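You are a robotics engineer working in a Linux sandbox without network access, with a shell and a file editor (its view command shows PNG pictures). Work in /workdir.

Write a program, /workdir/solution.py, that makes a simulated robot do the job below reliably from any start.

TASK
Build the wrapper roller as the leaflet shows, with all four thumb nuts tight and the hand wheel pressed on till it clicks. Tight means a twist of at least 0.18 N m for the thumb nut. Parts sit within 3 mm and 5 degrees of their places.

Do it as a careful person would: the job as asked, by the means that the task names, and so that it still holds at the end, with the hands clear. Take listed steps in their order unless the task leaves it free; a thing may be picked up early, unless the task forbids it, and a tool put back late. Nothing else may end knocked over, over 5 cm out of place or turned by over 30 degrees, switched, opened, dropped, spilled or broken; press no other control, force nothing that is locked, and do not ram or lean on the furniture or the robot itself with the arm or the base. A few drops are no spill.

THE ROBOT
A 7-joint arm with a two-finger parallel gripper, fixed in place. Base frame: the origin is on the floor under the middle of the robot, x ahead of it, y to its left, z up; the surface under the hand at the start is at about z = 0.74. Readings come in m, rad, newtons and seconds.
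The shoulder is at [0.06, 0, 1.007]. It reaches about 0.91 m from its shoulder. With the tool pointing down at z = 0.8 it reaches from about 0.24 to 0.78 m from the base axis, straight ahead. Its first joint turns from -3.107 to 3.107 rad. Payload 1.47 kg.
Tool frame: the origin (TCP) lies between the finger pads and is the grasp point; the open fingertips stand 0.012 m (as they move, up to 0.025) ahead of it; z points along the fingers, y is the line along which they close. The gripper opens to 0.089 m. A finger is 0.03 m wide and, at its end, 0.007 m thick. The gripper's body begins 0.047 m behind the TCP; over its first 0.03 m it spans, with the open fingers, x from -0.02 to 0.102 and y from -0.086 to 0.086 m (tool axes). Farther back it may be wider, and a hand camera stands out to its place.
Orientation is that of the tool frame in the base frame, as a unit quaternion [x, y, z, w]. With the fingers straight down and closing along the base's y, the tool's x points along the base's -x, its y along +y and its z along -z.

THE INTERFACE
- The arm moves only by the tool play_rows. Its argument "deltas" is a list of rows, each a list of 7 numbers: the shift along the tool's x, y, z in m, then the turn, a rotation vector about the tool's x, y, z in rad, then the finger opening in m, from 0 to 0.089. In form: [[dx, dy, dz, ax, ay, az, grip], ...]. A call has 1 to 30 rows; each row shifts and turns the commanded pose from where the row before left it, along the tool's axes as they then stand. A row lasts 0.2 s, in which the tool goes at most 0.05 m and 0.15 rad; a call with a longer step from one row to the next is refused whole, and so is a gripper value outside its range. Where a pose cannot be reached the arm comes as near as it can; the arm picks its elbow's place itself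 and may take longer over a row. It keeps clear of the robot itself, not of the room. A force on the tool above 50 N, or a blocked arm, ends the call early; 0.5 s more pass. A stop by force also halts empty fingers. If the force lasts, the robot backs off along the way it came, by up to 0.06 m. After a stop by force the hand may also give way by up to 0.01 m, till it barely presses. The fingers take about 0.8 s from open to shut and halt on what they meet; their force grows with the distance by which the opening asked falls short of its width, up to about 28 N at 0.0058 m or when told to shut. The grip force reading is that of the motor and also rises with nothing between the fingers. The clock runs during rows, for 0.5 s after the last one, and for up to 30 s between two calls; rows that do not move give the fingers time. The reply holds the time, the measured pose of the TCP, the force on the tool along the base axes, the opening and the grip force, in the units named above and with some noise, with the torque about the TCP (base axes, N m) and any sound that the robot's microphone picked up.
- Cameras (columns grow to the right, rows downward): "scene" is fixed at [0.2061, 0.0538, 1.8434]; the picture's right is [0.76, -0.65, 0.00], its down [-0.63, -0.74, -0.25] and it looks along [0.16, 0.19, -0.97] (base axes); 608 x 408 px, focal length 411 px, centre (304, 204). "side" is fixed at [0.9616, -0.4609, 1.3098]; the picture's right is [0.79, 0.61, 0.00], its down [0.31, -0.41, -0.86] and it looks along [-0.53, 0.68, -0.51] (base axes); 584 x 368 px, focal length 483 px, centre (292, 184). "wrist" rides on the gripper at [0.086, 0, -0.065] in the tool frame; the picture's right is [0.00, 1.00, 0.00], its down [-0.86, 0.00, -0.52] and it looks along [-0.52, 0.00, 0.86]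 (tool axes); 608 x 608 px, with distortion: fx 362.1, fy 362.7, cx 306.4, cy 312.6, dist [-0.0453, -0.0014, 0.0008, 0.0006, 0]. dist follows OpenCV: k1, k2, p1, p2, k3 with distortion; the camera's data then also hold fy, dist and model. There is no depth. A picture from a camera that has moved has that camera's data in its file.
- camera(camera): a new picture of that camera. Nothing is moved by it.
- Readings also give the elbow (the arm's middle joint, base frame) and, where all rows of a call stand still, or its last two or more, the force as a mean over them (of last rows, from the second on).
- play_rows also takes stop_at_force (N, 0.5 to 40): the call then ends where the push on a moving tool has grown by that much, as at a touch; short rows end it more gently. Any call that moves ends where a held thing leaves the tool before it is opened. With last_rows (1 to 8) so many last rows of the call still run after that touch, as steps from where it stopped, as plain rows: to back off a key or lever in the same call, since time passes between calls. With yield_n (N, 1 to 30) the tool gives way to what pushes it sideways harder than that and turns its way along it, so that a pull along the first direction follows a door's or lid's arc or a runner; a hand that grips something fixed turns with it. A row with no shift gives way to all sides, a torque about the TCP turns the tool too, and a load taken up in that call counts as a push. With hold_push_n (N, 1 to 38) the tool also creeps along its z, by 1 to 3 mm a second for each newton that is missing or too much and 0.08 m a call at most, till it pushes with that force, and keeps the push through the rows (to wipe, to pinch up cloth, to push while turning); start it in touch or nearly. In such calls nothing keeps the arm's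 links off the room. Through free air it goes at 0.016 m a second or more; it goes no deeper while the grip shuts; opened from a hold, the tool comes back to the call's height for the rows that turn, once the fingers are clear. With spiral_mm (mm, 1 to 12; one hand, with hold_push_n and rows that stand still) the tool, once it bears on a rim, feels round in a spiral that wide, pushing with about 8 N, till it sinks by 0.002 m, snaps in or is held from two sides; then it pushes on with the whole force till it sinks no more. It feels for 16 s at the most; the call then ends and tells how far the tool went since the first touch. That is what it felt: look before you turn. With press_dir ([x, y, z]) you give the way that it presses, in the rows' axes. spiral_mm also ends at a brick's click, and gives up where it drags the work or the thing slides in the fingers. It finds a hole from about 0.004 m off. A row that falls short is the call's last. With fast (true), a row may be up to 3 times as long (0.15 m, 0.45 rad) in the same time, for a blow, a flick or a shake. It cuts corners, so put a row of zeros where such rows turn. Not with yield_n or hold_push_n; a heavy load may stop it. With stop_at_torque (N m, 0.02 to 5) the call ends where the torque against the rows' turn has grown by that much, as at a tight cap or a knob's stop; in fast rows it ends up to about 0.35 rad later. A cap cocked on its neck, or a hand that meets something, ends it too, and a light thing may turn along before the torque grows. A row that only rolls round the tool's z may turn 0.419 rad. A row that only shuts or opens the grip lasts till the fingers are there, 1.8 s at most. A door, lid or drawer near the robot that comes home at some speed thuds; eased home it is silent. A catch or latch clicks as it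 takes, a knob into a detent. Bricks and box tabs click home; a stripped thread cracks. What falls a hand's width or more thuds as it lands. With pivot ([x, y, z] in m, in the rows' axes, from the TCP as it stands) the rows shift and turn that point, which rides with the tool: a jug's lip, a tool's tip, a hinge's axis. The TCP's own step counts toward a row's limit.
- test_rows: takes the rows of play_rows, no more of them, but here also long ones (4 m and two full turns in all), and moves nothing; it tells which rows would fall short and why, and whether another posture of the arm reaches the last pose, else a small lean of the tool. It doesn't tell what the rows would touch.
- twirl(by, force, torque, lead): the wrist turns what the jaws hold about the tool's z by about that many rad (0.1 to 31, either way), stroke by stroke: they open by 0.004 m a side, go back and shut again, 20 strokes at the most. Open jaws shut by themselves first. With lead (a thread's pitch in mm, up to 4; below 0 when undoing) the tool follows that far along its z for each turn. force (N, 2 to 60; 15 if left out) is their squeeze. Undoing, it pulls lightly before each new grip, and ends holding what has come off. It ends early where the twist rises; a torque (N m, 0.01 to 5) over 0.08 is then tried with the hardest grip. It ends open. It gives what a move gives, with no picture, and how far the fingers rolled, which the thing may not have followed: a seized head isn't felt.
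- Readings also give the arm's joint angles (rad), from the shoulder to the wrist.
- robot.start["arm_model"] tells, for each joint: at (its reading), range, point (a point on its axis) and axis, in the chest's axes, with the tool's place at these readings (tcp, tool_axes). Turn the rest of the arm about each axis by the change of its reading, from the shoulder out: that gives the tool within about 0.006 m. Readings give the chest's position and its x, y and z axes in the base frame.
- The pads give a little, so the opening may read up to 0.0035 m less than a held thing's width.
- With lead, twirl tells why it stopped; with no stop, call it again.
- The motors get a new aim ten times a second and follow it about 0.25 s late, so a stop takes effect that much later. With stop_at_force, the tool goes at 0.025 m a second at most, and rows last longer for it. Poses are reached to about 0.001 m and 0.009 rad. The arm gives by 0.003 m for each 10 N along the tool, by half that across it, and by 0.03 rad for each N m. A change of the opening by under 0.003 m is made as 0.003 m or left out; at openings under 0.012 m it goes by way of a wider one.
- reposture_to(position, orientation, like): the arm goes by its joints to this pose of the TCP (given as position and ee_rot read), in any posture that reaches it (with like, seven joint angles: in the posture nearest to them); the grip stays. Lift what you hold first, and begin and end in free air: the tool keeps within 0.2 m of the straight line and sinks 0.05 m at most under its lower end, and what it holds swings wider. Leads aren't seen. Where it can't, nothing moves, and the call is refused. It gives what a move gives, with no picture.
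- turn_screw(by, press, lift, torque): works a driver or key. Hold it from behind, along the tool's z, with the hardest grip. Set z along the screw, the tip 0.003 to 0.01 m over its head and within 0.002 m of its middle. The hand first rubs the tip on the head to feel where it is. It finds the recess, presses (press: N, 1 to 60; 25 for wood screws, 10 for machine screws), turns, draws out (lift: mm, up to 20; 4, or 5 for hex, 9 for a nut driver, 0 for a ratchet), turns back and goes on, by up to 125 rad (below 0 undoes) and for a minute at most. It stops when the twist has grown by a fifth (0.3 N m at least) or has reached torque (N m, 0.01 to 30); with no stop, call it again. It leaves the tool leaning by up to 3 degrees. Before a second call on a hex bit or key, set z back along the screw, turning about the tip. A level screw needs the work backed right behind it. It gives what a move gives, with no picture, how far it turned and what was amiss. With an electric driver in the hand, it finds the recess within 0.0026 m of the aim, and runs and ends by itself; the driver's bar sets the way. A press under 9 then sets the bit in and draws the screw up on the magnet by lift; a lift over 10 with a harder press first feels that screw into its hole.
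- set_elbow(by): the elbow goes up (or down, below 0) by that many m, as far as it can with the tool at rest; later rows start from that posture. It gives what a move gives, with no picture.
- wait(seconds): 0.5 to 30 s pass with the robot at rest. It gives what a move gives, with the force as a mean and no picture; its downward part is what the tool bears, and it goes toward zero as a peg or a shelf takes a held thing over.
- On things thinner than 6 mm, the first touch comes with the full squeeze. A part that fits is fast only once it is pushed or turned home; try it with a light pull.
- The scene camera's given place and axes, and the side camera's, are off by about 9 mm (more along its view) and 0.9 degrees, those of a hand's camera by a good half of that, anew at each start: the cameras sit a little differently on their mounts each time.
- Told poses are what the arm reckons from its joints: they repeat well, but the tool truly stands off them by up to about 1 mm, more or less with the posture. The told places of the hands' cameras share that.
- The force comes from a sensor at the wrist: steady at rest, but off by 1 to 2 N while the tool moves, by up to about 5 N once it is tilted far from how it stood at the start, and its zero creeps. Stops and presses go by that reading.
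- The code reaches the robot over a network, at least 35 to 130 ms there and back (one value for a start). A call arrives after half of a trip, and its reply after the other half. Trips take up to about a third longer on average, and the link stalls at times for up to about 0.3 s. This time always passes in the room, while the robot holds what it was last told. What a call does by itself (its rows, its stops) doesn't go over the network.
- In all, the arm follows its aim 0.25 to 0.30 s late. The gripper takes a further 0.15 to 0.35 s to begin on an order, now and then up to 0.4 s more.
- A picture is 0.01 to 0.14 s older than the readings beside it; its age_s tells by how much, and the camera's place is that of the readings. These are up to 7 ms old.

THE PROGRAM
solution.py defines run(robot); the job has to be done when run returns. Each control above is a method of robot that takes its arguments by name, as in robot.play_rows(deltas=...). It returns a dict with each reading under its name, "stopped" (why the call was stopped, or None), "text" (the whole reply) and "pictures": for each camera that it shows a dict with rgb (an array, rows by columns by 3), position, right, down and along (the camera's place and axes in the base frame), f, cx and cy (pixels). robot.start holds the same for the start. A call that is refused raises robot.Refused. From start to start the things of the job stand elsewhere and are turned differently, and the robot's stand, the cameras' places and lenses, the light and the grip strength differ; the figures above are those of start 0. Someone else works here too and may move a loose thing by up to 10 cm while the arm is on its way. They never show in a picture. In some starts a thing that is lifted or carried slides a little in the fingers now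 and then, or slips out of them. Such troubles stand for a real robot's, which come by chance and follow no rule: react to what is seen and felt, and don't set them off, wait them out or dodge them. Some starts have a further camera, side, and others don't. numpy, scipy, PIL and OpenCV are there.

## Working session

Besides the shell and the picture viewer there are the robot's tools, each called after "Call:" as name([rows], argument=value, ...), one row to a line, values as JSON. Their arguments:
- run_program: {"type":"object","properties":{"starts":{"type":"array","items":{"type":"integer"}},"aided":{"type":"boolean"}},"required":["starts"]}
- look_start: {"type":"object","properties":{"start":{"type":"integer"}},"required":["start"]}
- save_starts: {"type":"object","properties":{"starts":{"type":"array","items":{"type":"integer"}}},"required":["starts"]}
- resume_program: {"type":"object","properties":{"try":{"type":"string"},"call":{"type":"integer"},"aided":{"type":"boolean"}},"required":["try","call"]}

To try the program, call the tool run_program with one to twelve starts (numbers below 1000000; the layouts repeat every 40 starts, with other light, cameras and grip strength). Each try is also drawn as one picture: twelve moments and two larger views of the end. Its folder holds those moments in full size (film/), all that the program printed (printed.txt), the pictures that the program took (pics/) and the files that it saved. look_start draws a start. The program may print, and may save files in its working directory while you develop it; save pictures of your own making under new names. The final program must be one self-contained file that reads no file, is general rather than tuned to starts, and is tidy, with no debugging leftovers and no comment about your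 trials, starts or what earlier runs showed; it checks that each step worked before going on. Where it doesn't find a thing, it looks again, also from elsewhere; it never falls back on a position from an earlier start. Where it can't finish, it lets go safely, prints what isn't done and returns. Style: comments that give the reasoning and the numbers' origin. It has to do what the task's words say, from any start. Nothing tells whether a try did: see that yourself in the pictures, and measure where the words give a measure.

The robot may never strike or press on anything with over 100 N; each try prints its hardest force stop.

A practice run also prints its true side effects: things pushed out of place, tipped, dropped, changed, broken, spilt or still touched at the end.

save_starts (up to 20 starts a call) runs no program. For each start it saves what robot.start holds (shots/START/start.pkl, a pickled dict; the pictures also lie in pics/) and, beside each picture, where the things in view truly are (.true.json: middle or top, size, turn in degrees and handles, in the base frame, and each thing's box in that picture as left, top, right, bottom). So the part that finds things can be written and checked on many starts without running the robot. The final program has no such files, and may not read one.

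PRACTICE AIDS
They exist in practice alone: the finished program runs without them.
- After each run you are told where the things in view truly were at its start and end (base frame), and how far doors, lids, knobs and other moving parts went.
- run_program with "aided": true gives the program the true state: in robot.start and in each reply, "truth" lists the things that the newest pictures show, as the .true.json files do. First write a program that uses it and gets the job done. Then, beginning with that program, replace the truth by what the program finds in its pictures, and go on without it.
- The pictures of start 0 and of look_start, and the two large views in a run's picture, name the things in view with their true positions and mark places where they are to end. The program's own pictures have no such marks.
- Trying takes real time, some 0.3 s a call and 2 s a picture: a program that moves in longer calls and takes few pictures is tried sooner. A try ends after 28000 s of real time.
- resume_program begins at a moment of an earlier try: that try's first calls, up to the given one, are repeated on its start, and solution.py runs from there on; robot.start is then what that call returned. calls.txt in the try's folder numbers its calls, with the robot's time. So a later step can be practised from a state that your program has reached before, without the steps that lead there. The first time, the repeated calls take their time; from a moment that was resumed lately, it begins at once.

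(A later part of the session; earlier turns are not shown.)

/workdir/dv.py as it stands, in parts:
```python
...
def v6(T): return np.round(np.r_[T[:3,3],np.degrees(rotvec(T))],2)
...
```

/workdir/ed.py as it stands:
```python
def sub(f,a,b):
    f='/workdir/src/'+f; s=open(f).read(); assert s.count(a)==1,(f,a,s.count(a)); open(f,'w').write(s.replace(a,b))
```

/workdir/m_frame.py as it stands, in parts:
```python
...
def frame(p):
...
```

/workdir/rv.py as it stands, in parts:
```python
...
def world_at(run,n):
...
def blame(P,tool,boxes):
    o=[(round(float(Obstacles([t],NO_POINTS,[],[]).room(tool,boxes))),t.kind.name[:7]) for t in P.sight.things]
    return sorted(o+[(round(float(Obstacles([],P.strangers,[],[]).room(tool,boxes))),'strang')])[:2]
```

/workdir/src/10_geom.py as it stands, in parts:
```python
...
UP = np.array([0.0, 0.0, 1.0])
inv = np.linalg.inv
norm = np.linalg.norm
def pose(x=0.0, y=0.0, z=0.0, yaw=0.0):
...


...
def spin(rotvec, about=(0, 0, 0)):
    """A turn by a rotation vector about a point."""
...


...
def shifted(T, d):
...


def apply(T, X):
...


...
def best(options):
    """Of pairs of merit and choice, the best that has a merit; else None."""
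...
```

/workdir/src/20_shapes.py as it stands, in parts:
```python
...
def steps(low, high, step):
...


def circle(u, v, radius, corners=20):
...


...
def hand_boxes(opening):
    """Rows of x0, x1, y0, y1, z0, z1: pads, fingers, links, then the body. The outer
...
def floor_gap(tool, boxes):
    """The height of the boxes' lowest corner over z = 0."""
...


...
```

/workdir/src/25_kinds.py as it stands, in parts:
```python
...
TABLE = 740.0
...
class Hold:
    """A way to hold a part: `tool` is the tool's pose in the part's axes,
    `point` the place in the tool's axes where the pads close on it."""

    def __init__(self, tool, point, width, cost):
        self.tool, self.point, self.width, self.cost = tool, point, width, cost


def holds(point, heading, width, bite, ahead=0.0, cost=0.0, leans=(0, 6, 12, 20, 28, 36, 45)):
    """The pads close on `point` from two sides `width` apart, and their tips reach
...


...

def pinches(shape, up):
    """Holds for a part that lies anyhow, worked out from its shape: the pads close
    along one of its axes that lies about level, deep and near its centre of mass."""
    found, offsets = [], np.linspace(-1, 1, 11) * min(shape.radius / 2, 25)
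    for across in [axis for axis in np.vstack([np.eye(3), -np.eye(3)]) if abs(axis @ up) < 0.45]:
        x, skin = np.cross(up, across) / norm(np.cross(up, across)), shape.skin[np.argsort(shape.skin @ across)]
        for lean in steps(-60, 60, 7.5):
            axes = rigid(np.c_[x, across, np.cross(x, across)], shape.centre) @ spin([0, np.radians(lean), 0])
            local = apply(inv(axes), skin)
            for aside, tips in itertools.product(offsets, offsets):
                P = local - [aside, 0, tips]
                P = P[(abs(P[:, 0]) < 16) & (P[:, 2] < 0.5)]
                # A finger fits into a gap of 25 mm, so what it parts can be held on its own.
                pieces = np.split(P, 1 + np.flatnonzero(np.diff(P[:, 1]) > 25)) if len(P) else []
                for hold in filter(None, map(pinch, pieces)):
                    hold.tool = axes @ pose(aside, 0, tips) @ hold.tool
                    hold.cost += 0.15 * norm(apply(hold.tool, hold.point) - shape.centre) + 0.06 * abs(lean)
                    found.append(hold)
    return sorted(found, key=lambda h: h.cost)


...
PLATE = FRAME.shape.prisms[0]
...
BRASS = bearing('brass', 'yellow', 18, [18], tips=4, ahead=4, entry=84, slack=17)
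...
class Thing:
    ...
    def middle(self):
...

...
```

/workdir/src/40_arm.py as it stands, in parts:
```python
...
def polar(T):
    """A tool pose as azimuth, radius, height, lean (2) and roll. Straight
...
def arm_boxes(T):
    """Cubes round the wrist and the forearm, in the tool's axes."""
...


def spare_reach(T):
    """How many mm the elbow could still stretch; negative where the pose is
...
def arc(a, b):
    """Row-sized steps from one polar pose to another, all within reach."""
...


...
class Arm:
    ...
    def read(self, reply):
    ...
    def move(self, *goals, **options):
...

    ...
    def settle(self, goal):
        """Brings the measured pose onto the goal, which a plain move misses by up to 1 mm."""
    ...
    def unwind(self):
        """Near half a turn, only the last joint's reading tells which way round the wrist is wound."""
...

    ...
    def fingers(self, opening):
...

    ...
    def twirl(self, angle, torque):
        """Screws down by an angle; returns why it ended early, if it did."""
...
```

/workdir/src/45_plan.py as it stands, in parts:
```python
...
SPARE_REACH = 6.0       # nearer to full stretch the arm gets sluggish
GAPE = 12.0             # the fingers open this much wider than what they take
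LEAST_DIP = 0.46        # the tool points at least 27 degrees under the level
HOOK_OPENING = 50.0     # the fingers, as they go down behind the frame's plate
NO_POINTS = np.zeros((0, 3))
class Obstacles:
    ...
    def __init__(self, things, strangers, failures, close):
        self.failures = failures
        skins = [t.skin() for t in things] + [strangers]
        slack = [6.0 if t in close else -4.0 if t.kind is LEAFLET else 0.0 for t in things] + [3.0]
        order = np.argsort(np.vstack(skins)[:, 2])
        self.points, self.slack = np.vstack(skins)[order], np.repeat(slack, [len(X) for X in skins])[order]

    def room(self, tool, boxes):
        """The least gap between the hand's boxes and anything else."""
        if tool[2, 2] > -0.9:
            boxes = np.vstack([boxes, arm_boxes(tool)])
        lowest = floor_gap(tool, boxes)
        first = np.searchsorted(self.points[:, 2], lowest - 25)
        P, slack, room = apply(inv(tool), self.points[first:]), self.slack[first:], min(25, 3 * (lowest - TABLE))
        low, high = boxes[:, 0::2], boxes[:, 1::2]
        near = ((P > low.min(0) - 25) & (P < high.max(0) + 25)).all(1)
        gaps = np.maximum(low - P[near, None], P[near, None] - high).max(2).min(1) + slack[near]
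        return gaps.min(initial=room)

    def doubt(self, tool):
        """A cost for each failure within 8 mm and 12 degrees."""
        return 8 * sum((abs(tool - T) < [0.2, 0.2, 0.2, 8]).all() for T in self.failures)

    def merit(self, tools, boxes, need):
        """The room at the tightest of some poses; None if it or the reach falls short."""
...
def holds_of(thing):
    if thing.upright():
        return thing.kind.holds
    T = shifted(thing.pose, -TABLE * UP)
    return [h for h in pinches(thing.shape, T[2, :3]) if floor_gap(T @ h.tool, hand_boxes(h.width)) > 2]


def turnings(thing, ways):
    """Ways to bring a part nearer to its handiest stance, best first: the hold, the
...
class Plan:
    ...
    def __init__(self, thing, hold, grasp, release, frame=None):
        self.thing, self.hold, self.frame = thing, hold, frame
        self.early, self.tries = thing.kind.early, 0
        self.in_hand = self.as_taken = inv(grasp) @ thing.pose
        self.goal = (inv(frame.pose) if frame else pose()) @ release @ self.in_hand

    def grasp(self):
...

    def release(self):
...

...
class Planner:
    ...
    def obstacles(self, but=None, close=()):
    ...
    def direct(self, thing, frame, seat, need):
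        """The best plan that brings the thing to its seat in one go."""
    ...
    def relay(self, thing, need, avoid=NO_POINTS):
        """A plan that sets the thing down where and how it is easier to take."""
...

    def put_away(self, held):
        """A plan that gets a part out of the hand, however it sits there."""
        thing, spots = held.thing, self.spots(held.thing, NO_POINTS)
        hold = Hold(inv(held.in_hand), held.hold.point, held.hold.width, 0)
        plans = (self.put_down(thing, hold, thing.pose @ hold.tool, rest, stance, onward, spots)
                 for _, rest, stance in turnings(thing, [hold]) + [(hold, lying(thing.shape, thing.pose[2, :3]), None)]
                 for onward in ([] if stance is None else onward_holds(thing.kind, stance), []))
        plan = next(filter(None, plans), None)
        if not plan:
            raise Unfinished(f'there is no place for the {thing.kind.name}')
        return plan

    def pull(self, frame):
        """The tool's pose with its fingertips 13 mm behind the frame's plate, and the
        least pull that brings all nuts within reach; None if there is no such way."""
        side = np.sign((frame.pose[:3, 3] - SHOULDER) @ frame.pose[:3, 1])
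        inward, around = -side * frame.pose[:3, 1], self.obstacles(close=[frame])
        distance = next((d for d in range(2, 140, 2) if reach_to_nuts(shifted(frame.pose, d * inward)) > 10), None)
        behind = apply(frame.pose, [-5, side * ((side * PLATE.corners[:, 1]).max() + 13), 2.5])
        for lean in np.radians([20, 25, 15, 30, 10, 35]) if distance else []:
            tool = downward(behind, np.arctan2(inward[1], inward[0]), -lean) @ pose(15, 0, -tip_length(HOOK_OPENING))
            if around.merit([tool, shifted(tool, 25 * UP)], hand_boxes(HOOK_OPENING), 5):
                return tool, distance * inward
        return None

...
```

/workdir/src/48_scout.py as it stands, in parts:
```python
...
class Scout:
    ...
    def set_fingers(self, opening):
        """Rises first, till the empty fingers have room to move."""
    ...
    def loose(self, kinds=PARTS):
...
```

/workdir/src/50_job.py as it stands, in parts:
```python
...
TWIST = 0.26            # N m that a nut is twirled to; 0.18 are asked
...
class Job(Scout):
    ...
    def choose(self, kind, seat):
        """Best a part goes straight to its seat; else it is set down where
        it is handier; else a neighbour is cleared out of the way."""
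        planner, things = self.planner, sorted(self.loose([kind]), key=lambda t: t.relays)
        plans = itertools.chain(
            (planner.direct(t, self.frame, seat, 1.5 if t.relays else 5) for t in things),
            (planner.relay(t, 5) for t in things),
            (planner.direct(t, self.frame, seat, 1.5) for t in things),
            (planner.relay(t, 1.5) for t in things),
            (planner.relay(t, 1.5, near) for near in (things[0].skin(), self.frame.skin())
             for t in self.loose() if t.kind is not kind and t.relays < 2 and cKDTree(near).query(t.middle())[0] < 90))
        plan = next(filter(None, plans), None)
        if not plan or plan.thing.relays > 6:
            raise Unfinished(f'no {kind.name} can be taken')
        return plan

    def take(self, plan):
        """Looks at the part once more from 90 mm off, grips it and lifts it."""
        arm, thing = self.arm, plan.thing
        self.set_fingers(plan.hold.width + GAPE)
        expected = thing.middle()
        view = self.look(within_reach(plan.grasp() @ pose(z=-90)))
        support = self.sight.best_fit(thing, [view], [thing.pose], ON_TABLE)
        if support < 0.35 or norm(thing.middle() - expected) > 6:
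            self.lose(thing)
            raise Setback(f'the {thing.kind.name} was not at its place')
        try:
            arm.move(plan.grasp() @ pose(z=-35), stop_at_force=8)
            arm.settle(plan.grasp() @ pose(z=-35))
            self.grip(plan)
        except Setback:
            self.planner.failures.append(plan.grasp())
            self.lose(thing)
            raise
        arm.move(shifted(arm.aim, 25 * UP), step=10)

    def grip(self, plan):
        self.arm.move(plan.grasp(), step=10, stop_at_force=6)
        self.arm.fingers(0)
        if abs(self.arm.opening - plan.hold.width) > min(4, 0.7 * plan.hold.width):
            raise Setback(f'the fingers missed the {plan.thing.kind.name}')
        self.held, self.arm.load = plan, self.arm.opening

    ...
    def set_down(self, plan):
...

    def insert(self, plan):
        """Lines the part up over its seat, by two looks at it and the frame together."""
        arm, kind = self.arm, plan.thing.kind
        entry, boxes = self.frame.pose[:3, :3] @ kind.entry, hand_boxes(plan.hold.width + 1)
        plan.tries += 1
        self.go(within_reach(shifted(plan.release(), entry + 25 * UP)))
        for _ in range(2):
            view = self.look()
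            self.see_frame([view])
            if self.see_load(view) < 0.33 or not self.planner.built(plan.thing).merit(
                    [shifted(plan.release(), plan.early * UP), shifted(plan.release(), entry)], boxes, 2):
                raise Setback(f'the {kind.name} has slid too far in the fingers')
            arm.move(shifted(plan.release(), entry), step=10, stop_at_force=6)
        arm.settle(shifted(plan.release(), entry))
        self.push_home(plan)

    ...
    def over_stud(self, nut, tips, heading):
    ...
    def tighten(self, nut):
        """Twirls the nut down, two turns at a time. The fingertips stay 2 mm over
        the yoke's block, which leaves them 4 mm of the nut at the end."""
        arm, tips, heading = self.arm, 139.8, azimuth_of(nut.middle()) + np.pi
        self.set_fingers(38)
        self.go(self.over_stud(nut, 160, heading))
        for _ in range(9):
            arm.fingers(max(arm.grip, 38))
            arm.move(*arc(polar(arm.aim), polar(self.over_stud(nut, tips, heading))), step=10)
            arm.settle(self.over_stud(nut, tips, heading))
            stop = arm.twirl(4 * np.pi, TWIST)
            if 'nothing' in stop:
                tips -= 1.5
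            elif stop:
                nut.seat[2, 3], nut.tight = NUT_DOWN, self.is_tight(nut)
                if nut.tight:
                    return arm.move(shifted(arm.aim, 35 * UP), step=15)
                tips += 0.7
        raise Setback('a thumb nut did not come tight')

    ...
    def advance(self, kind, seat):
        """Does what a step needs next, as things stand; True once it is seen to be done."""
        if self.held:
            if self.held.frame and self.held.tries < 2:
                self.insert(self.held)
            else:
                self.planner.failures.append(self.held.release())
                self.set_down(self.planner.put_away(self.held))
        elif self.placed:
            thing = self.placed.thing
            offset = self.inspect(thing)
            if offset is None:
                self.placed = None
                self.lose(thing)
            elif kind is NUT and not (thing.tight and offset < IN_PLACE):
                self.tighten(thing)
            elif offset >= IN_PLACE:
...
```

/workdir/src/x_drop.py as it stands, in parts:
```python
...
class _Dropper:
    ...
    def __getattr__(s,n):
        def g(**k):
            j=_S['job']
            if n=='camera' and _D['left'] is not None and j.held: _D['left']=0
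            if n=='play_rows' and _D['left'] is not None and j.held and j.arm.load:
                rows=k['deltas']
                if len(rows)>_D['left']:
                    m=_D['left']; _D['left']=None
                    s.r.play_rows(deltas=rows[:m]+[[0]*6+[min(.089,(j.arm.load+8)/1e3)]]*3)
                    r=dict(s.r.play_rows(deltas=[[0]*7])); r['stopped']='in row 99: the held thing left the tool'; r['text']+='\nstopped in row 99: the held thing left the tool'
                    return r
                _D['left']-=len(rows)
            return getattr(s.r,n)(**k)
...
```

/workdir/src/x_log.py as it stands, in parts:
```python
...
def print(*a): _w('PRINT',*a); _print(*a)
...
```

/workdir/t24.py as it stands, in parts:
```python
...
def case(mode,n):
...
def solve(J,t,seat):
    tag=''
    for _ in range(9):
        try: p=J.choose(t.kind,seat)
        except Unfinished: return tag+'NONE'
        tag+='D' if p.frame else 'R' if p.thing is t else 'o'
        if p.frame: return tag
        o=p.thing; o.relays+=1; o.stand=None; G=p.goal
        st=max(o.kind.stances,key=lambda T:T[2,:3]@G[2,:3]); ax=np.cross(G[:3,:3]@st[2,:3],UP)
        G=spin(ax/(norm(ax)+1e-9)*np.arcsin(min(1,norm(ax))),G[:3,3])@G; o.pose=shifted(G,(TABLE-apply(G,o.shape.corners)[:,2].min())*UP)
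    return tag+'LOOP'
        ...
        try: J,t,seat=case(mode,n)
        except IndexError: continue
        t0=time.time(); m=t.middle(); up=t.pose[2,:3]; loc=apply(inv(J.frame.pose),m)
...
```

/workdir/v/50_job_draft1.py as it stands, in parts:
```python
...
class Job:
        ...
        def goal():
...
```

```bash
cd /workdir; export OMP_NUM_THREADS=1 OPENBLAS_NUM_THREADS=1; sed -i 's/except IndexError: continue/except (IndexError,ValueError): continue/' t24.py; (timeout 570 python t24.py m 0 300 > v/m.txt 2>&1 &) ; cat > t25.py <<'E'
from t24 import *
for n in map(int,sys.argv[2:]):
    J,t,seat=case(sys.argv[1],n); print(n,t.kind.name)
    for _ in range(3):
        try: p=J.choose(t.kind,seat)
        except Unfinished: print('none'); break
        print(' ',p.thing.kind.name,'final' if p.frame else 'relay','up',p.thing.pose[2,:3].round(2),'->',p.goal[2,:3].round(2),'z',p.grasp()[:3,2].round(2),p.release()[:3,2].round(2),p.goal[:3,3].round())
        if p.frame: break
        o=p.thing; o.relays+=1; o.stand=None; G=p.goal
        st=max(o.kind.stances,key=lambda T:T[2,:3]@G[2,:3]); ax=np.cross(G[:3,:3]@st[2,:3],UP)
        G=spin(ax/(norm(ax)+1e-9)*np.arcsin(min(1,norm(ax))),G[:3,3])@G; o.pose=shifted(G,(TABLE-apply(G,o.shape.corners)[:,2].min())*UP)
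        ts=turnings(o,holds_of(o)); print('   turnings',len(ts),[(s[2,:3].round(1).tolist()) for h,T,s in ts[:3]])
E
python t25.py d 30 10
```

```text
30 brass bearing
  brass bearing relay up [-0.  0. -1.] -> [ 0.   -0.97 -0.24] z [ 0.78 -0.16 -0.61] [-0.39  0.08 -0.92] [244. 490. 760.]
   turnings 90 [[-0.0, 1.0, 0.0], [-0.0, 1.0, 0.0], [-0.0, 1.0, 0.0]]
  brass bearing relay up [-0. -0. -1.] -> [ 0.   -0.97 -0.24] z [ 0.78 -0.17 -0.61] [-0.39  0.08 -0.92] [244. 490. 760.]
   turnings 90 [[-0.0, 1.0, 0.0], [-0.0, 1.0, 0.0], [-0.0, 1.0, 0.0]]
  brass bearing relay up [-0. -0. -1.] -> [ 0.   -0.97 -0.24] z [ 0.78 -0.17 -0.61] [-0.39  0.08 -0.92] [244. 490. 760.]
   turnings 90 [[-0.0, 1.0, 0.0], [-0.0, 1.0, 0.0], [-0.0, 1.0, 0.0]]
10 yoke
  yoke relay up [-0.  0. -1.] -> [-0.94  0.   -0.33] z [-0.15 -0.21 -0.97] [ 0.61 -0.56 -0.56] [377. 349. 753.]
   turnings 121 [[1.0, 0.0, -0.1], [1.0, 0.0, -0.1], [1.0, 0.0, -0.1]]
  yoke relay up [-0. -0. -1.] -> [-0.94  0.   -0.33] z [-0.64  0.58 -0.5 ] [ 0.14 -0.12 -0.98] [377. 349. 753.]
   turnings 121 [[1.0, 0.0, -0.1], [1.0, 0.0, -0.1], [1.0, 0.0, -0.1]]
  yoke relay up [-0. -0. -1.] -> [-0.94  0.   -0.33] z [-0.64  0.58 -0.5 ] [ 0.14 -0.12 -0.98] [377. 349. 753.]
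   turnings 121 [[1.0, 0.0, -0.1], [1.0, 0.0, -0.1], [1.0, 0.0, -0.1]]
```

```bash
cd /workdir; export OMP_NUM_THREADS=1 OPENBLAS_NUM_THREADS=1; pkill -f t24.py; python - <<'E'
s=open('t24.py').read()
s=s.replace("        st=max(o.kind.stances,key=lambda T:T[2,:3]@G[2,:3]);","        G,st=max(((G@a,T) for a in o.kind.alike for T in o.kind.stances),key=lambda x:round(x[0][2,:3]@x[1][2,:3],2));")
open('t24.py','w').write(s)
E
(timeout 570 python t24.py m 0 300 > v/m.txt 2>&1 &) ; timeout 570 python t24.py d 0 130 > v/d.txt 2>&1; sleep 3; cat v/m.txt; echo; cat v/d.txt
```

```text
53 thumb r724 loc [151.  45.   9.] up [-0.  0.  1.] [(27, 'frame'), (39, 'drive r')] NONE 11s
123 brass r427 loc [-99. -92.   9.] up [-0. -0.  1.] [(25, 'frame'), (48, 'drive r')] ooooNONE 6s
149 black r730 loc [ 70. -87.  14.] up [-0. -0.  1.] [(16, 'leaflet'), (18, 'frame')] oNONE 5s
153 thumb r756 loc [368. -90.   9.] up [ 0. -0.  1.] [(22, 'feed ta'), (156, 'hand wh')] NONE 3s
210 white r705 loc [106. -87.  15.] up [0. 0. 1.] [(15, 'frame'), (53, 'brass b')] ooooooNONE 11s
Counter({'D': 254, 'RD': 18, 'oD': 2, 'NONE': 2, 'ooooNONE': 1, 'oNONE': 1, 'ooooooNONE': 1})

4 yoke r596 loc [ 16. -11.  24.] up [0. 0. 1.] [(0, 'drive r'), (0, 'frame')] NONE 7s
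13 thumb r664 loc [142. -19.   9.] up [-0.  0. -1.] [(14, 'drive r'), (18, 'frame')] NONE 52s
18 thumb r620 loc [53. 28. 25.] up [0.7 0.  0.7] [(0, 'drive r'), (0, 'frame')] NONE 11s
19 black r475 loc [ 18. -30.  28.] up [0. 0. 1.] [(0, 'drive r'), (0, 'frame')] ooooooNONE 36s
45 thumb r582 loc [132.  15.  11.] up [0.7 0.  0.7] [(1, 'drive r'), (6, 'frame')] NONE 5s
48 brass r465 loc [-81. -73.   9.] up [-0.  0. -1.] [(5, 'frame'), (43, 'brass b')] ooooooNONE 44s
51 white r614 loc [109.  20.  29.] up [0. 0. 1.] [(0, 'drive r'), (0, 'frame')] oooooooNONE 22s
60 brass r403 loc [-128.  -66.   10.] up [1. 0. 0.] [(3, 'frame'), (20, 'white b')] oooooooooLOOP 51s
61 white r511 loc [ 48. -32.  30.] up [-0.  1.  0.] [(0, 'frame'), (4, 'drive r')] oooooooNONE 81s
```

```bash
cd /workdir; for r in 026 027 030 032 033; do for f in runs/${r}_*/log.txt; do grep -H -A7 "left the tool" $f | grep -E "left the tool|STOCK|EXAMINE" | sed 's/runs.//; s/.log.txt//; s/F\[.*o0/ o0/; s/stopped in//; s/the thing.*//' | cut -c1-200; done; done; grep -A40 "left the tool" runs/032_start94/log.txt | grep -E "STOCK|EXAM|LOSE|TAKE|PRINT" | cut -c1-200; cat src/x_drop.py
```

```text
026_start1:t 288 c180     stop [87.6, -162.4, 180.7]  o0.0 q7 1.4  row 4: the held thing left the tool
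026_start1-t 315 c199 STOCK p32 gone [] unsure ['brass(414 -312 749 up 0.00 0.00 1.00)']
026_start1-t 360 c222 EXAMINE p37 brass(415 -311 749 up 0.00 -0.00 1.00) 0.69 0.70 0.69 
026_start1:t 694 c437     stop [88.2, -6.9, 148.0] F[-0.2, 0.3, 0.1] T[-0.05, -0.06, 0.02] o36.5 q7 0.3  row 1: the held thing left the tool
026_start2:t 521 c328     stop [-461.4, 13.8, 63.6]  o0.0 q7 0.3  row 5: the held thing left the tool
026_start2-t 551 c349 STOCK p47 gone [] unsure ['white(198 536 756 up -0.00 -0.00 1.00)']
026_start2-t 598 c373 EXAMINE p52 white(198 536 756 up -0.00 -0.00 -1.00) 0.70 0.70 0.70 
026_start2:t 815 c491     stop [-176.7, 26.1, 210.9]  o0.0 q7 -0.4  row 14: the held thing left the tool
026_start2-t 842 c510 STOCK p71 gone [] unsure ['white(387 384 756 up -0.00 0.00 1.00)']
026_start2-t 887 c533 EXAMINE p76 white(388 383 755 up 0.00 -0.00 1.00) 0.74 0.74 0.74 
026_start7:t 174 c108     stop [-84.1, 14.1, 121.1] F[1.0, 2.3, -1.1] T[0.06, 0.04, -0.0] o32.9 q7 -0.5  row 1: the held thing left the tool
026_start7:t 429 c279     stop [88.2, -7.3, 147.2] F[0.3, 0.2, -0.3] T[-0.02, 0.03, -0.02] o39.1 q7 0.7  row 1: the held thing left the tool
027_start49:t 824 c523     stop [533.4, 61.3, 59.7]  o0.0 q7 1.0  row 3: the held thing left the tool
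027_start50:t 222 c132     stop [376.0, 136.0, 166.1]  o0.0 q7 1.0  row 4: the held thing left the tool
027_start50-t 252 c153 STOCK p25 gone [] unsure ['brass(259 487 749 up -0.00 0.00 1.00)']
027_start50-t 299 c175 EXAMINE p30 brass(260 487 749 up 0.00 0.00 1.00) 0.72 0.72 0.72 
027_start7:t 198 c128     stop [-233.9, -221.4, 54.5]  o0.0 q7 -0.1  row 3: the held thing left the tool
027_start7-t 222 c146 STOCK p25 gone [] unsure ['feed (524 74 777 up -0.00 -0.00 1.00)', 'brass(187 292 749 up -0.00 0.00 1.00)']
027_start7-t 269 c171 EXAMINE p30 brass(187 292 749 up 0.00 0.00 1.00) 0.67 0.67 0.67 
030_start57:t 244 c159     stop [-435.4, -102.3, 58.9]  o0.0 q7 0.1  row 1: the held thing left the tool
030_start57-t 270 c179 STOCK p29 gone [] unsure ['black(416 297 754 up 0.00 0.00 1.00)', 'brass(242 510 749 up -0.00 -0.00 1.00)']
030_start57-t 375 c222 STOCK p38 gone [] unsure ['black(416 297 754 up 0.00 0.00 1.00)', 'brass(315 452 749 up 0.00 -0.00 1.00)']
030_start57-t 419 c244 EXAMINE p43 brass(316 452 749 up -0.00 -0.00 1.00) 0.71 
030_start57:t 710 c430     stop [-105.5, -15.7, 201.7]  o0.0 q7 -1.1 heard: thud |  row 9: the held thing left the tool
030_start57-t 733 c448 STOCK p64 gone [] unsure ['black(415 299 754 up 0.00 0.00 1.00)']
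030_start57-t 822 c497 STOCK p75 gone [] unsure ['black(415 298 754 up 0.00 0.00 1.00)']
030_start57-t 912 c548 STOCK p86 gone [] unsure ['black(415 298 754 up 0.00 0.00 1.00)']
030_start58:t1919 c1002     stop [-175.9, 41.8, 199.5]  o0.0 q7 0.3 heard: thud |  row 10: the held thing left the tool
030_start58-t1947 c1022 STOCK p90 gone [] unsure ['thumb(569 161 749 up -0.00 0.00 1.00)']
030_start58-t2004 c1044 EXAMINE p95 thumb(569 162 749 up 0.00 0.00 1.00) 0.80 
032_start94:t1447 c686     stop [139.9, -171.2, 175.0]  o0.0 q7 -1.5  row 4: the held thing left the tool
032_start94-t1479 c704 STOCK p89 gone [] unsure ['yoke(543 79 750 up -0.00 0.00 -1.00)']
032_start94-t1624 c748 STOCK p98 gone [] unsure []
032_start94-t1741 c797 STOCK p109 gone [] unsure ['yoke(760 313 749 up 1.00 0.00 -0.10)']
032_start95:t 373 c191     stop [-143.0, -174.2, 197.2]  o0.0 q7 0.1 heard: thud |  row 6: the held thing left the tool
032_start95-t 400 c210 STOCK p35 gone [] unsure []
032_start95-t 492 c259 STOCK p46 gone [] unsure []
032_start95-t 573 c308 STOCK p57 gone [] unsure ['brass(117 771 750 up 1.00 -0.00 -0.00)']
032_start95:t 917 c387     stop [-206.5, 54.7, 99.1]  o0.0 q7 -0.9  row 6: the held thing left the tool
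032_start95-t 957 c406 STOCK p72 gone [] unsure ['yoke(549 454 750 up 0.00 0.00 1.00)']
033_start120:t 161 c 93     stop [-321.8, -65.5, 76.6]  o0.0 q7 0.4  row 6: the held thing left the tool
033_start120-t 189 c112 STOCK p21 gone ['yoke(483 104 750 up -0.00 0.00 1.00)'] unsure ['yoke(457 197 764 up 0.00 -0.00 -1.00)', 'brass(171 396 749 up 0.00 -0.00 1.00)']
033_start120-t 254 c135 EXAMINE p26 brass(170 396 749 up -0.00 -0.00 1.00) 0.72 
033_start120:t 377 c196     stop [-383.8, -112.6, 60.1]  o0.0 q7 0.6  row 1: the held thing left the tool
033_start120-t 404 c215 STOCK p35 gone ['yoke(457 197 764 up 0.00 -0.00 -1.00)'] unsure ['yoke(449 204 764 up -0.00 0.00 -1.00)', 'brass(166 394 749 up 0.00 0.00 1.00)']
033_start120-t 470 c238 EXAMINE p40 brass(165 394 749 up 0.00 -0.00 1.00) 0.70 
033_start94:t2435 c1097     stop [216.5, 48.6, 186.6] F[-0.1, 0.1, -1.4] T[-0.01, -0.06, -0.06] o22.8 q7 0.6  row 4: the held thing left the tool
033_start94-t2456 c1109 STOCK p107 gone [] unsure ['feed (753 154 777 up 0.00 0.00 1.00)']
033_start94-t2497 c1133 EXAMINE p112 feed (754 154 777 up -0.00 0.00 1.00) 0.73 
t1448 c686 PRINT Setback: a part slipped out of the fingers
t1448 c686 LOSE yoke(532 84 896 up -0.00 0.01 1.00) p85 0.67 
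t1479 c704 STOCK p89 gone [] unsure ['yoke(543 79 750 up -0.00 0.00 -1.00)']
t1554 c727 LOSE yoke(541 75 750 up -0.99 0.00 0.12) p94 0.40 
t1554 c727 PRINT Setback: the yoke was not at its place
t1624 c748 STOCK p98 gone [] unsure []
t1741 c797 STOCK p109 gone [] unsure ['yoke(760 313 749 up 1.00 0.00 -0.10)']
t1819 c814 EXAMINE p112 yoke(760 314 749 up 1.00 0.00 -0.10) 0.44 
t1819 c814 TAKE thumb(490 233 749 up -0.00 -0.00 1.00) RELAY hold w26 c0.0 lean 0
t1906 c839 TAKE thumb(503 164 749 up 0.00 -0.00 1.00) RELAY hold w26 c0.0 lean 0
t1957 c863 TAKE thumb(363 356 749 up -0.00 -0.00 1.00) RELAY hold w26 c0.0 lean 0
t2010 c881 TAKE thumb(339 357 749 up 0.00 -0.00 1.00) RELAY hold w26 c0.0 lean 0
t2049 c898 TAKE thumb(432 278 749 up -0.00 0.00 1.00) RELAY hold w26 c0.0 lean 0

# practice only: lets chosen parts fall once in mid carry, to exercise the recovery
_D=dict(left=None,todo=[],rng=None)
_DROP=[DRIVE,UPPER,GUARD,YOKE,YOKE,NUT,NUT,FEED,WHEEL]
class _Dropper:
    def __init__(s,r): s.r=r; s.start=r.start; s.Refused=r.Refused
    def __getattr__(s,n):
        def g(**k):
            j=_S['job']
            if n=='camera' and _D['left'] is not None and j.held: _D['left']=0
            if n=='play_rows' and _D['left'] is not None and j.held and j.arm.load:
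                rows=k['deltas']
                if len(rows)>_D['left']:
                    m=_D['left']; _D['left']=None
                    s.r.play_rows(deltas=rows[:m]+[[0]*6+[min(.089,(j.arm.load+8)/1e3)]]*3)
                    r=dict(s.r.play_rows(deltas=[[0]*7])); r['stopped']='in row 99: the held thing left the tool'; r['text']+='\nstopped in row 99: the held thing left the tool'
                    return r
                _D['left']-=len(rows)
            return getattr(s.r,n)(**k)
        return g
def _arm(s,r,c,p):
    if _D['todo']: _D['todo']=[]; _D['left']=int(_D['rng'].integers(2,16))
_wrap(Job,'grip',after=_arm)
def _run(robot):
    job=Job(robot); job.survey(); nuts=0
    for kind,seat in STEPS:
        nuts+=kind is NUT
        if kind is NUT and nuts>2: continue
        _D['todo']=[kind] if kind in _DROP else []; _w('STEP',kind.name)
        try: job.build_in(kind,seat)
        except Unfinished as e:
            print('FAILED',kind.name,e); job.withdraw(); job.held=job.placed=job.lost_at=None
            if kind in (DRIVE,): break
    job.withdraw()
_run2=run
def run(robot):
    global print
    print=lambda *a:(_w('PRINT',*a),a[0]=='FAILED' and _print(*a))
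    _D['rng']=np.random.default_rng(int(np.array(robot.start['pictures']['wrist']['rgb']).sum())); _run2(_Dropper(robot))
```

```bash
cd /workdir; export OMP_NUM_THREADS=1 OPENBLAS_NUM_THREADS=1; cp -r src v/src_033; python - <<'E'
from ed import sub
sub('25_kinds.py','''    `point` the place in the tool's axes where the pads close on it."""

    def __init__(self, tool, point, width, cost):
        self.tool, self.point, self.width, self.cost = tool, point, width, cost
''','''    `point` the place in the tool's axes where the pads close on it.
    Where they shut to less than `least`, they have missed it."""

    def __init__(self, tool, point, width, cost):
        self.tool, self.point, self.width, self.cost = tool, point, width, cost
        self.least = max(width - 4, 0.3 * width)
''')
sub('25_kinds.py','''def pinches(shape, up):
    """Holds for a part that lies anyhow, worked out from its shape: the pads close
    along one of its axes that lies about level, deep and near its centre of mass."""
    found, offsets = [], np.linspace(-1, 1, 11) * min(shape.radius / 2, 25)
    for across in [axis for axis in np.vstack([np.eye(3), -np.eye(3)]) if abs(axis @ up) < 0.45]:
        x, skin''','''def pinches(shape, up, directions, step=7.5, grid=11):
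    """Holds for a part that lies anyhow, worked out from its shape: the pads close along
    one of some directions (in its axes) that is about level, deep and near its centre of mass."""
    found, offsets = [], np.linspace(-1, 1, grid) * min(shape.radius / 2, 25)
    for across in directions[abs(directions @ up) < 0.45]:
        x, skin''')
sub('25_kinds.py','for lean in steps(-60, 60, 7.5):','for lean in steps(-60, 60, step):')
sub('45_plan.py','''    T = shifted(thing.pose, -TABLE * UP)
    return [h for h in pinches(thing.shape, T[2, :3]) if floor_gap(T @ h.tool, hand_boxes(h.width)) > 2]
''','''    T, axes = shifted(thing.pose, -TABLE * UP), np.vstack([np.eye(3), -np.eye(3)])
    return [h for h in pinches(thing.shape, T[2, :3], axes) if floor_gap(T @ h.tool, hand_boxes(h.width)) > 2]
''')
sub('45_plan.py','''        self.early, self.tries = thing.kind.early, 0
''','''        self.early, self.tries = thing.kind.early, 0
        self.gape, self.way_out = GAPE, 25 * UP
''')
sub('45_plan.py','''    def put_away(self, held):''','''    def rescue(self, thing, gape=7):
        """For a part in a tight corner: the fingers open only a little, and come from any side that
        is free, so that it may turn as they shut. It comes out upward, along the tool or level."""
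        around, others = self.obstacles(close=[thing, thing.stand]), self.obstacles(thing)
        near = apply(inv(thing.pose), others.points[norm(others.points - thing.middle(), axis=1) < 250])
        directions = np.c_[circle(0, 0, 1, 24), np.zeros(24)] @ thing.pose[:3, :3]
        for hold in pinches(thing.shape, thing.pose[2, :3], directions, 10, 7):
            tool, boxes = thing.pose @ hold.tool, hand_boxes(round(hold.width) + gape)
            way_in = [tool @ pose(z=-d) for d in (0, 20, 40, 65, 90)]
            if around.doubt(tool) or not around.merit(way_in + [shifted(way_in[-1], 50 * UP)], boxes, 1.5):
                continue
            for out in (25 * UP, -45 * tool[:3, 2], tool[:3, 2] * [-60, -60, -5]):
                way_out = [share * out for share in (0.3, 0.6, 1)] + [out + z * UP for z in (25, 50)]
                if (others.merit([shifted(tool, d) for d in way_out], boxes, 1.5)
                        and not any(thing.shape.holds(near - d @ thing.pose[:3, :3]).any() for d in way_out)):
                    plan = self.put_away(thing, hold)
                    plan.gape, plan.way_out, plan.hold.least = gape, out, 2
                    return plan
        return None

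    def put_away(self, held):''')
sub('45_plan.py','''    def put_away(self, held):
        """A plan that gets a part out of the hand, however it sits there."""
        thing, spots = held.thing, self.spots(held.thing, NO_POINTS)
        hold = Hold(inv(held.in_hand), held.hold.point, held.hold.width, 0)
''','''    def put_away(self, thing, hold):
        """A plan that gets a part out of the hand, however it sits there."""
        spots = self.spots(thing, NO_POINTS)
''')
sub('50_job.py','''                self.set_down(self.planner.put_away(self.held))
        elif self.placed:''','''                self.put_away()
        elif self.placed:''')
sub('50_job.py','''                self.set_down(self.planner.put_away(self.held))
        self.arm.load = 0''','''                self.put_away()
        self.arm.load = 0''')
sub('50_job.py','''    def insert(self, plan):''','''    def put_away(self):
        plan = self.held
        self.set_down(self.planner.put_away(plan.thing, Hold(inv(plan.in_hand), plan.hold.point, plan.hold.width, 0)))

    def insert(self, plan):''')
sub('50_job.py','''        planner, things = self.planner, sorted(self.loose([kind]), key=lambda t: t.relays)
''','''        planner, things = self.planner, sorted(self.loose([kind]), key=lambda t: t.relays)
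        fresh = [t for t in things if t.relays < 6]
''')
sub('50_job.py','''            (planner.relay(t, 5) for t in things),
            (planner.direct(t, self.frame, seat, 1.5) for t in things),
            (planner.relay(t, 1.5) for t in things),
''','''            (planner.relay(t, 5) for t in fresh),
            (planner.direct(t, self.frame, seat, 1.5) for t in things),
            (planner.relay(t, 1.5) for t in fresh),
            (planner.rescue(t) for t in fresh),
''')
sub('50_job.py','        if not plan or plan.thing.relays > 6:\n','        if not plan:\n')
sub('50_job.py','self.set_fingers(plan.hold.width + GAPE)\n        expected','self.set_fingers(plan.hold.width + plan.gape)\n        expected')
sub('50_job.py','''            raise
        arm.move(shifted(arm.aim, 25 * UP), step=10)''','''            raise
        arm.move(shifted(arm.aim, plan.way_out), step=10)''')
sub('50_job.py','if abs(self.arm.opening - plan.hold.width) > min(4, 0.7 * plan.hold.width):','if not plan.hold.least < self.arm.opening < plan.hold.width + 4:')
# roll back after a twirl
sub('50_job.py','''            arm.fingers(max(arm.grip, 38))
            arm.move(*arc(polar(arm.aim), polar(self.over_stud(nut, tips, heading))), step=10)
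            arm.settle(self.over_stud(nut, tips, heading))
            stop = arm.twirl(4 * np.pi, TWIST)
''','''            arm.move(*arc(polar(arm.aim), polar(self.over_stud(nut, tips, heading))), step=10)
            arm.settle(self.over_stud(nut, tips, heading))
            stop = arm.twirl(4 * np.pi, TWIST)
            arm.fingers(max(arm.grip, 38))
            arm.unwind()
''')
sub('45_plan.py','''        behind = apply(frame.pose, [-5, side * ((side * PLATE.corners[:, 1]).max() + 13), 2.5])
        for lean in np.radians([20, 25, 15, 30, 10, 35]) if distance else []:
            tool''','''        leans = np.radians(sorted(steps(5, 40, 2.5), key=lambda lean: abs(lean - 21))) if distance else []
        # The plate's middle is at x = -10; the hand has most room between the towers at x = 0.
        for need, x, lean in itertools.product((5, 1), (-5, 0), leans):
            behind = apply(frame.pose, [x, side * ((side * PLATE.corners[:, 1]).max() + 13), 2.5])
            tool''')
sub('45_plan.py','hand_boxes(HOOK_OPENING), 5):','hand_boxes(HOOK_OPENING), need):')
s=open('t24.py').read()
s=s.replace("tag+='D' if p.frame else 'R' if p.thing is t else 'o'","tag+='D' if p.frame else 'X' if p.gape<GAPE else 'R' if p.thing is t else 'o'")
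open('t24.py','w').write(s)
E
cat > t16.py <<'E'
from rv import *
r,S,P,v=world_at('033_start97',18); frame=S.things[0]; h,d=P.pull(frame); print(v6(inv(frame.pose)@h),np.degrees(np.arccos(-h[2,2])),d)
r,S,P,v=world_at('033_start86',26); t=next(t for t in S.things if t.kind is BRASS and t.middle()[1]>600); t0=time.time(); p=P.rescue(t); print(time.time()-t0)
if p: print(v6(p.hold.tool),p.hold.width,p.hold.cost,p.hold.point,p.way_out,p.grasp()[:3,2],p.goal[:3,3])
E
python t16.py; (timeout 400 python t24.py m 53,123,149,153,210 > v/m.txt 2>&1 &) ; timeout 500 python t24.py d 4,13,18,19,45,48,51,60,61 > v/d.txt 2>&1; cat v/m.txt; echo; cat v/d.txt
```

```text
[  -5.     91.8    28.58 -117.85 -117.85  -18.14] 17.5 [-34.31483404 -36.3660846    0.00018254]
20.85510540008545
53 thumb r724 loc [151.  45.   9.] up [-0.  0.  1.] [(27, 'frame'), (39, 'drive r')] XD 69s
123 brass r427 loc [-99. -92.   9.] up [-0. -0.  1.] [(25, 'frame'), (48, 'drive r')] NONE 11s
149 black r730 loc [ 70. -87.  14.] up [-0. -0.  1.] [(16, 'leaflet'), (18, 'frame')] oNONE 127s
153 thumb r756 loc [368. -90.   9.] up [ 0. -0.  1.] [(22, 'feed ta'), (156, 'hand wh')] NONE 25s
210 white r705 loc [106. -87.  15.] up [0. 0. 1.] [(15, 'frame'), (53, 'brass b')] XD 7s
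Counter({'XD': 2, 'NONE': 2, 'oNONE': 1})

4 yoke r596 loc [ 16. -11.  24.] up [0. 0. 1.] [(0, 'drive r'), (0, 'frame')] NONE 47s
13 thumb r664 loc [142. -19.   9.] up [-0.  0. -1.] [(14, 'drive r'), (18, 'frame')] XRRD 111s
18 thumb r620 loc [53. 28. 25.] up [0.7 0.  0.7] [(0, 'drive r'), (0, 'frame')] NONE 120s
```

```bash
cd /workdir; export OMP_NUM_THREADS=1 OPENBLAS_NUM_THREADS=1; pkill -f t24.py; cat > t26.py <<'E'
from t24 import *
from rv import world_at,blame
def study(P,t):
    t0=time.time(); directions = np.c_[circle(0, 0, 1, 24), np.zeros(24)] @ t.pose[:3, :3]
    hs=pinches(t.shape,t.pose[2,:3],directions,10,7); print('holds',len(hs),'%.1fs'%(time.time()-t0),'skin',len(t.shape.skin)); around=P.obstacles(close=[t]); out=[]
    for h in hs:
        tool=t.pose@h.tool
        if spare_reach(tool)>SPARE_REACH and tool[2,2]<-LEAST_DIP: out.append((around.room(tool,hand_boxes(round(h.width)+7)),h,tool))
    print(' in reach',len(out),'%.1fs'%(time.time()-t0))
    for r,h,tool in sorted(out,key=lambda o:-o[0])[:4]: print('  %.1f'%r,'w%.0f c%.0f'%(h.width,h.cost),'z',tool[:3,2].round(2),'y',tool[:3,1].round(2),[round(spare_reach(tool@pose(z=-d))) for d in (0,90)],blame(P,tool,hand_boxes(round(h.width)+7)),[round(around.room(tool@pose(z=-d),hand_boxes(round(h.width)+7))) for d in (20,40,65,90)])
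    print(' spots',len(P.spots(t,NO_POINTS)))
for a in sys.argv[1:]:
    print(a)
    if a=='86':
        r,S,P,v=world_at('033_start86',26); study(P,next(t for t in S.things if t.kind is BRASS and t.middle()[1]>600))
    else:
        J,t,seat=case(a[0],int(a[1:])); study(J.planner,t)
E
python t26.py 86 m123 m149 m153 > v/m.txt 2>&1 & python t26.py d4 d18 d19 > v/d.txt 2>&1; wait; cat v/m.txt v/d.txt
```

```text
86
holds 6332 2.8s skin 1334
 in reach 1050 17.8s
  -2.6 w36 c20 z [ 0.5  -0.   -0.87] y [ 0.  1. -0.] [24, 36] [(-3, 'leaflet'), (3, 'brass b')] [-1, 11, 25, 25]
  -3.0 w36 c18 z [ 0.5  -0.   -0.87] y [ 0.  1. -0.] [23, 35] [(-3, 'black b'), (-3, 'black b')] [-1, 10, 23, 25]
  -3.0 w36 c19 z [ 0.34  0.   -0.94] y [ 0.  1. -0.] [12, 19] [(-3, 'leaflet'), (0, 'black b')] [-1, 6, 18, 25]
  -3.0 w36 c20 z [ 0.34  0.   -0.94] y [ 0.  1. -0.] [12, 19] [(-3, 'leaflet'), (3, 'brass b')] [-1, 9, 20, 25]
 spots 16
m123
holds 5996 2.8s skin 1334
 in reach 3207 56.2s
  9.7 w38 c11 z [ 0.04  0.17 -0.98] y [ 0.97 -0.26 -0.  ] [345, 346] [(4, 'brass b'), (12, 'frame')] [16, 16, 25, 25]
  9.7 w38 c12 z [ 0.04  0.17 -0.98] y [ 0.97 -0.26 -0.  ] [345, 345] [(4, 'brass b'), (12, 'frame')] [16, 17, 25, 25]
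  9.6 w38 c12 z [ 0.04  0.17 -0.98] y [ 0.97 -0.26 -0.  ] [342, 342] [(4, 'brass b'), (10, 'frame')] [16, 17, 25, 25]
  9.6 w34 c23 z [ 0.15  0.09 -0.98] y [-0.5   0.87 -0.  ] [338, 339] [(4, 'brass b'), (10, 'frame')] [18, 25, 25, 25]
 spots 16
m149
holds 7092 3.0s skin 1894
 in reach 1948 64.9s
  -3.6 w37 c12 z [ 0.17 -0.04 -0.98] y [-0.26 -0.97  0.  ] [14, 13] [(-4, 'frame'), (-1, 'leaflet')] [-1, 0, 3, 4]
  -3.6 w37 c12 z [ 0.17 -0.04 -0.98] y [-0.26 -0.97  0.  ] [14, 13] [(-4, 'frame'), (-1, 'leaflet')] [-1, 0, 3, 4]
  -3.6 w37 c14 z [ 0.17 -0.04 -0.98] y [-0.26 -0.97  0.  ] [14, 13] [(-4, 'frame'), (-1, 'upper r')] [-1, 0, 4, 5]
  -4.4 w22 c11 z [-0.09  0.15 -0.98] y [ 0.87  0.5  -0.  ] [7, 1] [(-4, 'frame'), (-4, 'upper r')] [-2, 2, 9, 20]
 spots 16
m153
holds 10672 2.7s skin 720
 in reach 1976 27.4s
  9.7 w26 c9 z [ 0.43  0.75 -0.5 ] y [ 0.87 -0.5   0.  ] [22, 35] [(4, 'thumb n'), (11, 'black b')] [14, 20, 25, 25]
  9.7 w26 c11 z [ 0.38  0.66 -0.64] y [ 0.87 -0.5   0.  ] [24, 37] [(4, 'thumb n'), (10, 'feed ta')] [15, 18, 25, 25]
  9.7 w26 c12 z [ 0.43  0.75 -0.5 ] y [ 0.87 -0.5   0.  ] [23, 35] [(4, 'thumb n'), (12, 'feed ta')] [16, 21, 25, 25]
  9.0 w26 c11 z [ 0.38  0.66 -0.64] y [ 0.87 -0.5   0.  ] [24, 37] [(4, 'thumb n'), (9, 'feed ta')] [14, 18, 24, 25]
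 spots 16
d4
holds 1708 2.2s skin 1534
 in reach 1055 48.4s
  -5.2 w15 c25 z [ 0.24  0.24 -0.94] y [ 0.71 -0.71  0.  ] [212, 235] [(-5, 'upper r'), (-4, 'drive r')] [-4, -4, 1, 21]
  -5.5 w18 c23 z [-0.24 -0.24 -0.94] y [ 0.71 -0.71  0.  ] [12, -28] [(-5, 'drive r'), (-5, 'frame')] [-5, -5, 2, 14]
  -5.8 w15 c21 z [ 0.12  0.12 -0.98] y [ 0.71 -0.71  0.  ] [181, 185] [(-6, 'upper r'), (-5, 'drive r')] [-4, -3, 1, 17]
  -5.8 w14 c9 z [ 0.  0. -1.] y [ 0.71 -0.71  0.  ] [147, 133] [(-6, 'upper r'), (-5, 'frame')] [-5, -2, 0, 14]
 spots 16
d18
holds 6030 2.2s skin 720
 in reach 3065 124.7s
  -4.1 w28 c11 z [ 0.3   0.17 -0.94] y [-0.5   0.87  0.  ] [195, 219] [(-4, 'frame'), (4, 'thumb n')] [-3, 0, 5, 12]
  -4.1 w28 c11 z [ 0.3   0.17 -0.94] y [-0.5   0.87  0.  ] [194, 219] [(-4, 'frame'), (4, 'thumb n')] [-3, 0, 5, 12]
  -4.1 w28 c12 z [ 0.3   0.17 -0.94] y [-0.5   0.87  0.  ] [196, 220] [(-4, 'frame'), (4, 'thumb n')] [-3, 0, 6, 12]
  -4.1 w28 c12 z [ 0.3   0.17 -0.94] y [ 0.5  -0.87  0.  ] [196, 220] [(-4, 'frame'), (-3, 'yoke')] [-3, 0, 6, 12]
 spots 16
d19
holds 7060 2.7s skin 1894
 in reach 4392 160.7s
  -2.6 w32 c14 z [ 0.34 -0.   -0.94] y [0. 1. 0.] [331, 339] [(-3, 'upper r'), (1, 'frame')] [1, 5, 13, 25]
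  -2.6 w32 c14 z [ 0.34 -0.   -0.94] y [-0. -1.  0.] [331, 339] [(-3, 'upper r'), (1, 'frame')] [1, 5, 13, 25]
  -2.9 w38 c11 z [ 0.15  0.09 -0.98] y [ 0.5  -0.87  0.  ] [304, 303] [(-3, 'frame'), (4, 'black b')] [-1, 10, 16, 25]
  -3.4 w37 c16 z [ 0.17  0.04 -0.98] y [-0.26  0.97  0.  ] [297, 294] [(-3, 'upper r'), (-2, 'drive r')] [1, 3, 8, 25]
 spots 16
```

```bash
cd /workdir; export OMP_NUM_THREADS=1 OPENBLAS_NUM_THREADS=1; python - <<'E'
from ed import sub
s=open('src/45_plan.py').read()
a=s.index("        self.points, self.slack = np.vstack(skins)[order]"); b=s.index("    def doubt(self, tool):")
s=s[:a]+'''        self.points, self.slack = np.vstack(skins)[order], np.repeat(slack, [len(X) for X in skins])[order]
        self.xyz = np.ascontiguousarray(self.points.T, np.float32)

    def room(self, tool, boxes):
        """The least gap between the hand's boxes and anything else, 25 mm at most."""
        if tool[2, 2] > -0.9:
            boxes = np.vstack([boxes, arm_boxes(tool)])
        lowest = floor_gap(tool, boxes)
        first = np.searchsorted(self.xyz[2], np.float32(lowest - 25))
        P, slack = np.float32(tool[:3, :3].T) @ self.xyz[:, first:], self.slack[first:]
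        low, high = (np.float32(boxes[:, k::2] + tool[:3, 3] @ tool[:3, :3]).T[..., None] for k in (0, 1))
        near = np.flatnonzero(((P > low.min(1) - 25) & (P < high.max(1) + 25)).all(0))
        gaps = functools.reduce(np.maximum, (abs(p[near] - (a + b) / 2) - (b - a) / 2 for p, a, b in zip(P, low, high)))
        return (gaps.min(0) + slack[near]).min(initial=min(25, 3 * (lowest - TABLE)))

'''+s[b:]
a=s.index("    def rescue(self"); b=s.index("    def put_away(self")
s=s[:a]+'''    def rescue(self, thing, gape=7):
        """For a part in a tight corner. The fingers open only a little and come from whichever side has
        most room, so that it may turn as they shut. It comes out upward, along the tool or level.
        The hand's boxes have corners that the hand lacks, so 4 mm of overlap are still tried."""
        around, others, chosen = self.obstacles(close=[thing, thing.stand]), self.obstacles(thing), (-12, None)
        near = apply(inv(thing.pose), others.points[norm(others.points - thing.middle(), axis=1) < 250])
        directions = np.c_[circle(0, 0, 1, 24), np.zeros(24)] @ thing.pose[:3, :3]
        for hold in pinches(thing.shape, thing.pose[2, :3], directions, 10, 7):
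            tool, boxes = thing.pose @ hold.tool, hand_boxes(round(hold.width) + gape)
            cost = (hold.cost + around.doubt(tool)) / 3
            need = max(-4, chosen[0] + cost + 0.3)
            if need > 4 or floor_gap(tool, hand_boxes(hold.width)) < TABLE + 2:
                continue
            way_in = [tool @ pose(z=-d) for d in (0, 20, 40, 65, 90)]
            going_in = around.merit(way_in + [shifted(way_in[-1], 50 * UP)], boxes, need)
            for out in (25 * UP, -45 * tool[:3, 2], tool[:3, 2] * [-60, -60, -5]) if going_in else ():
                way_out = [share * out for share in (0.3, 0.6, 1)] + [out + z * UP for z in (25, 50)]
                going_out = others.merit([shifted(tool, d) for d in way_out], boxes, need)
                if going_out and not any(thing.shape.holds(near - d @ thing.pose[:3, :3]).any() for d in way_out):
                    chosen = best([chosen, (min(going_in, going_out, 4) - cost, (hold, out))])
        if not chosen[1]:
            return None
        plan = self.put_away(thing, chosen[1][0])
        plan.gape, plan.way_out, plan.hold.least = gape, chosen[1][1], 2
        return plan

'''+s[b:]
open('src/45_plan.py','w').write(s)
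E
python t16.py; (timeout 400 python t24.py m 53,123,149,153,210 > v/m.txt 2>&1 &) ; timeout 400 python t24.py d 4,13,18,19,45,48,51,60,61 > v/d.txt 2>&1; cat v/m.txt; echo; cat v/d.txt
```

```text
[  -5.     91.8    28.58 -117.85 -117.85  -18.14] 17.5 [-34.31483404 -36.3660846    0.00018254]
5.326657056808472
[   7.55   -8.76   30.59 -154.11   70.67   27.17] 36.229727039793545 20.454639173121254 [-5.19311514 -0.00000008 19.54099916] [-15.39090645  -0.          42.28616794] [ 0.34202014  0.         -0.93969262] [413.51351351 506.38297872 740.        ]
53 thumb r724 loc [151.  45.   9.] up [-0.  0.  1.] [(27, 'frame'), (39, 'drive r')] XD 13s
123 brass r427 loc [-99. -92.   9.] up [-0. -0.  1.] [(25, 'frame'), (48, 'drive r')] XD 4s
149 black r730 loc [ 70. -87.  14.] up [-0. -0.  1.] [(16, 'leaflet'), (18, 'frame')] oNONE 25s
153 thumb r756 loc [368. -90.   9.] up [ 0. -0.  1.] [(22, 'feed ta'), (156, 'hand wh')] XD 8s
210 white r705 loc [106. -87.  15.] up [0. 0. 1.] [(15, 'frame'), (53, 'brass b')] XD 6s
Counter({'XD': 4, 'oNONE': 1})

4 yoke r596 loc [ 16. -11.  24.] up [0. 0. 1.] [(0, 'drive r'), (0, 'frame')] NONE 10s
13 thumb r664 loc [142. -19.   9.] up [-0.  0. -1.] [(14, 'drive r'), (18, 'frame')] XRRD 30s
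18 thumb r620 loc [53. 28. 25.] up [0.7 0.  0.7] [(0, 'drive r'), (0, 'frame')] NONE 20s
19 black r475 loc [ 18. -30.  28.] up [0. 0. 1.] [(0, 'drive r'), (0, 'frame')] XD 24s
45 thumb r582 loc [132.  15.  11.] up [0.7 0.  0.7] [(1, 'drive r'), (6, 'frame')] XRD 14s
48 brass r465 loc [-81. -73.   9.] up [-0.  0. -1.] [(5, 'frame'), (43, 'brass b')] XRRD 21s
51 white r614 loc [109.  20.  29.] up [0. 0. 1.] [(0, 'drive r'), (0, 'frame')] NONE 19s
60 brass r403 loc [-128.  -66.   10.] up [1. 0. 0.] [(3, 'frame'), (20, 'white b')] XRD 13s
61 white r511 loc [ 48. -32.  30.] up [-0.  1.  0.] [(0, 'frame'), (4, 'drive r')] XRD 26s
Counter({'NONE': 3, 'XRD': 3, 'XRRD': 2, 'XD': 1})
```

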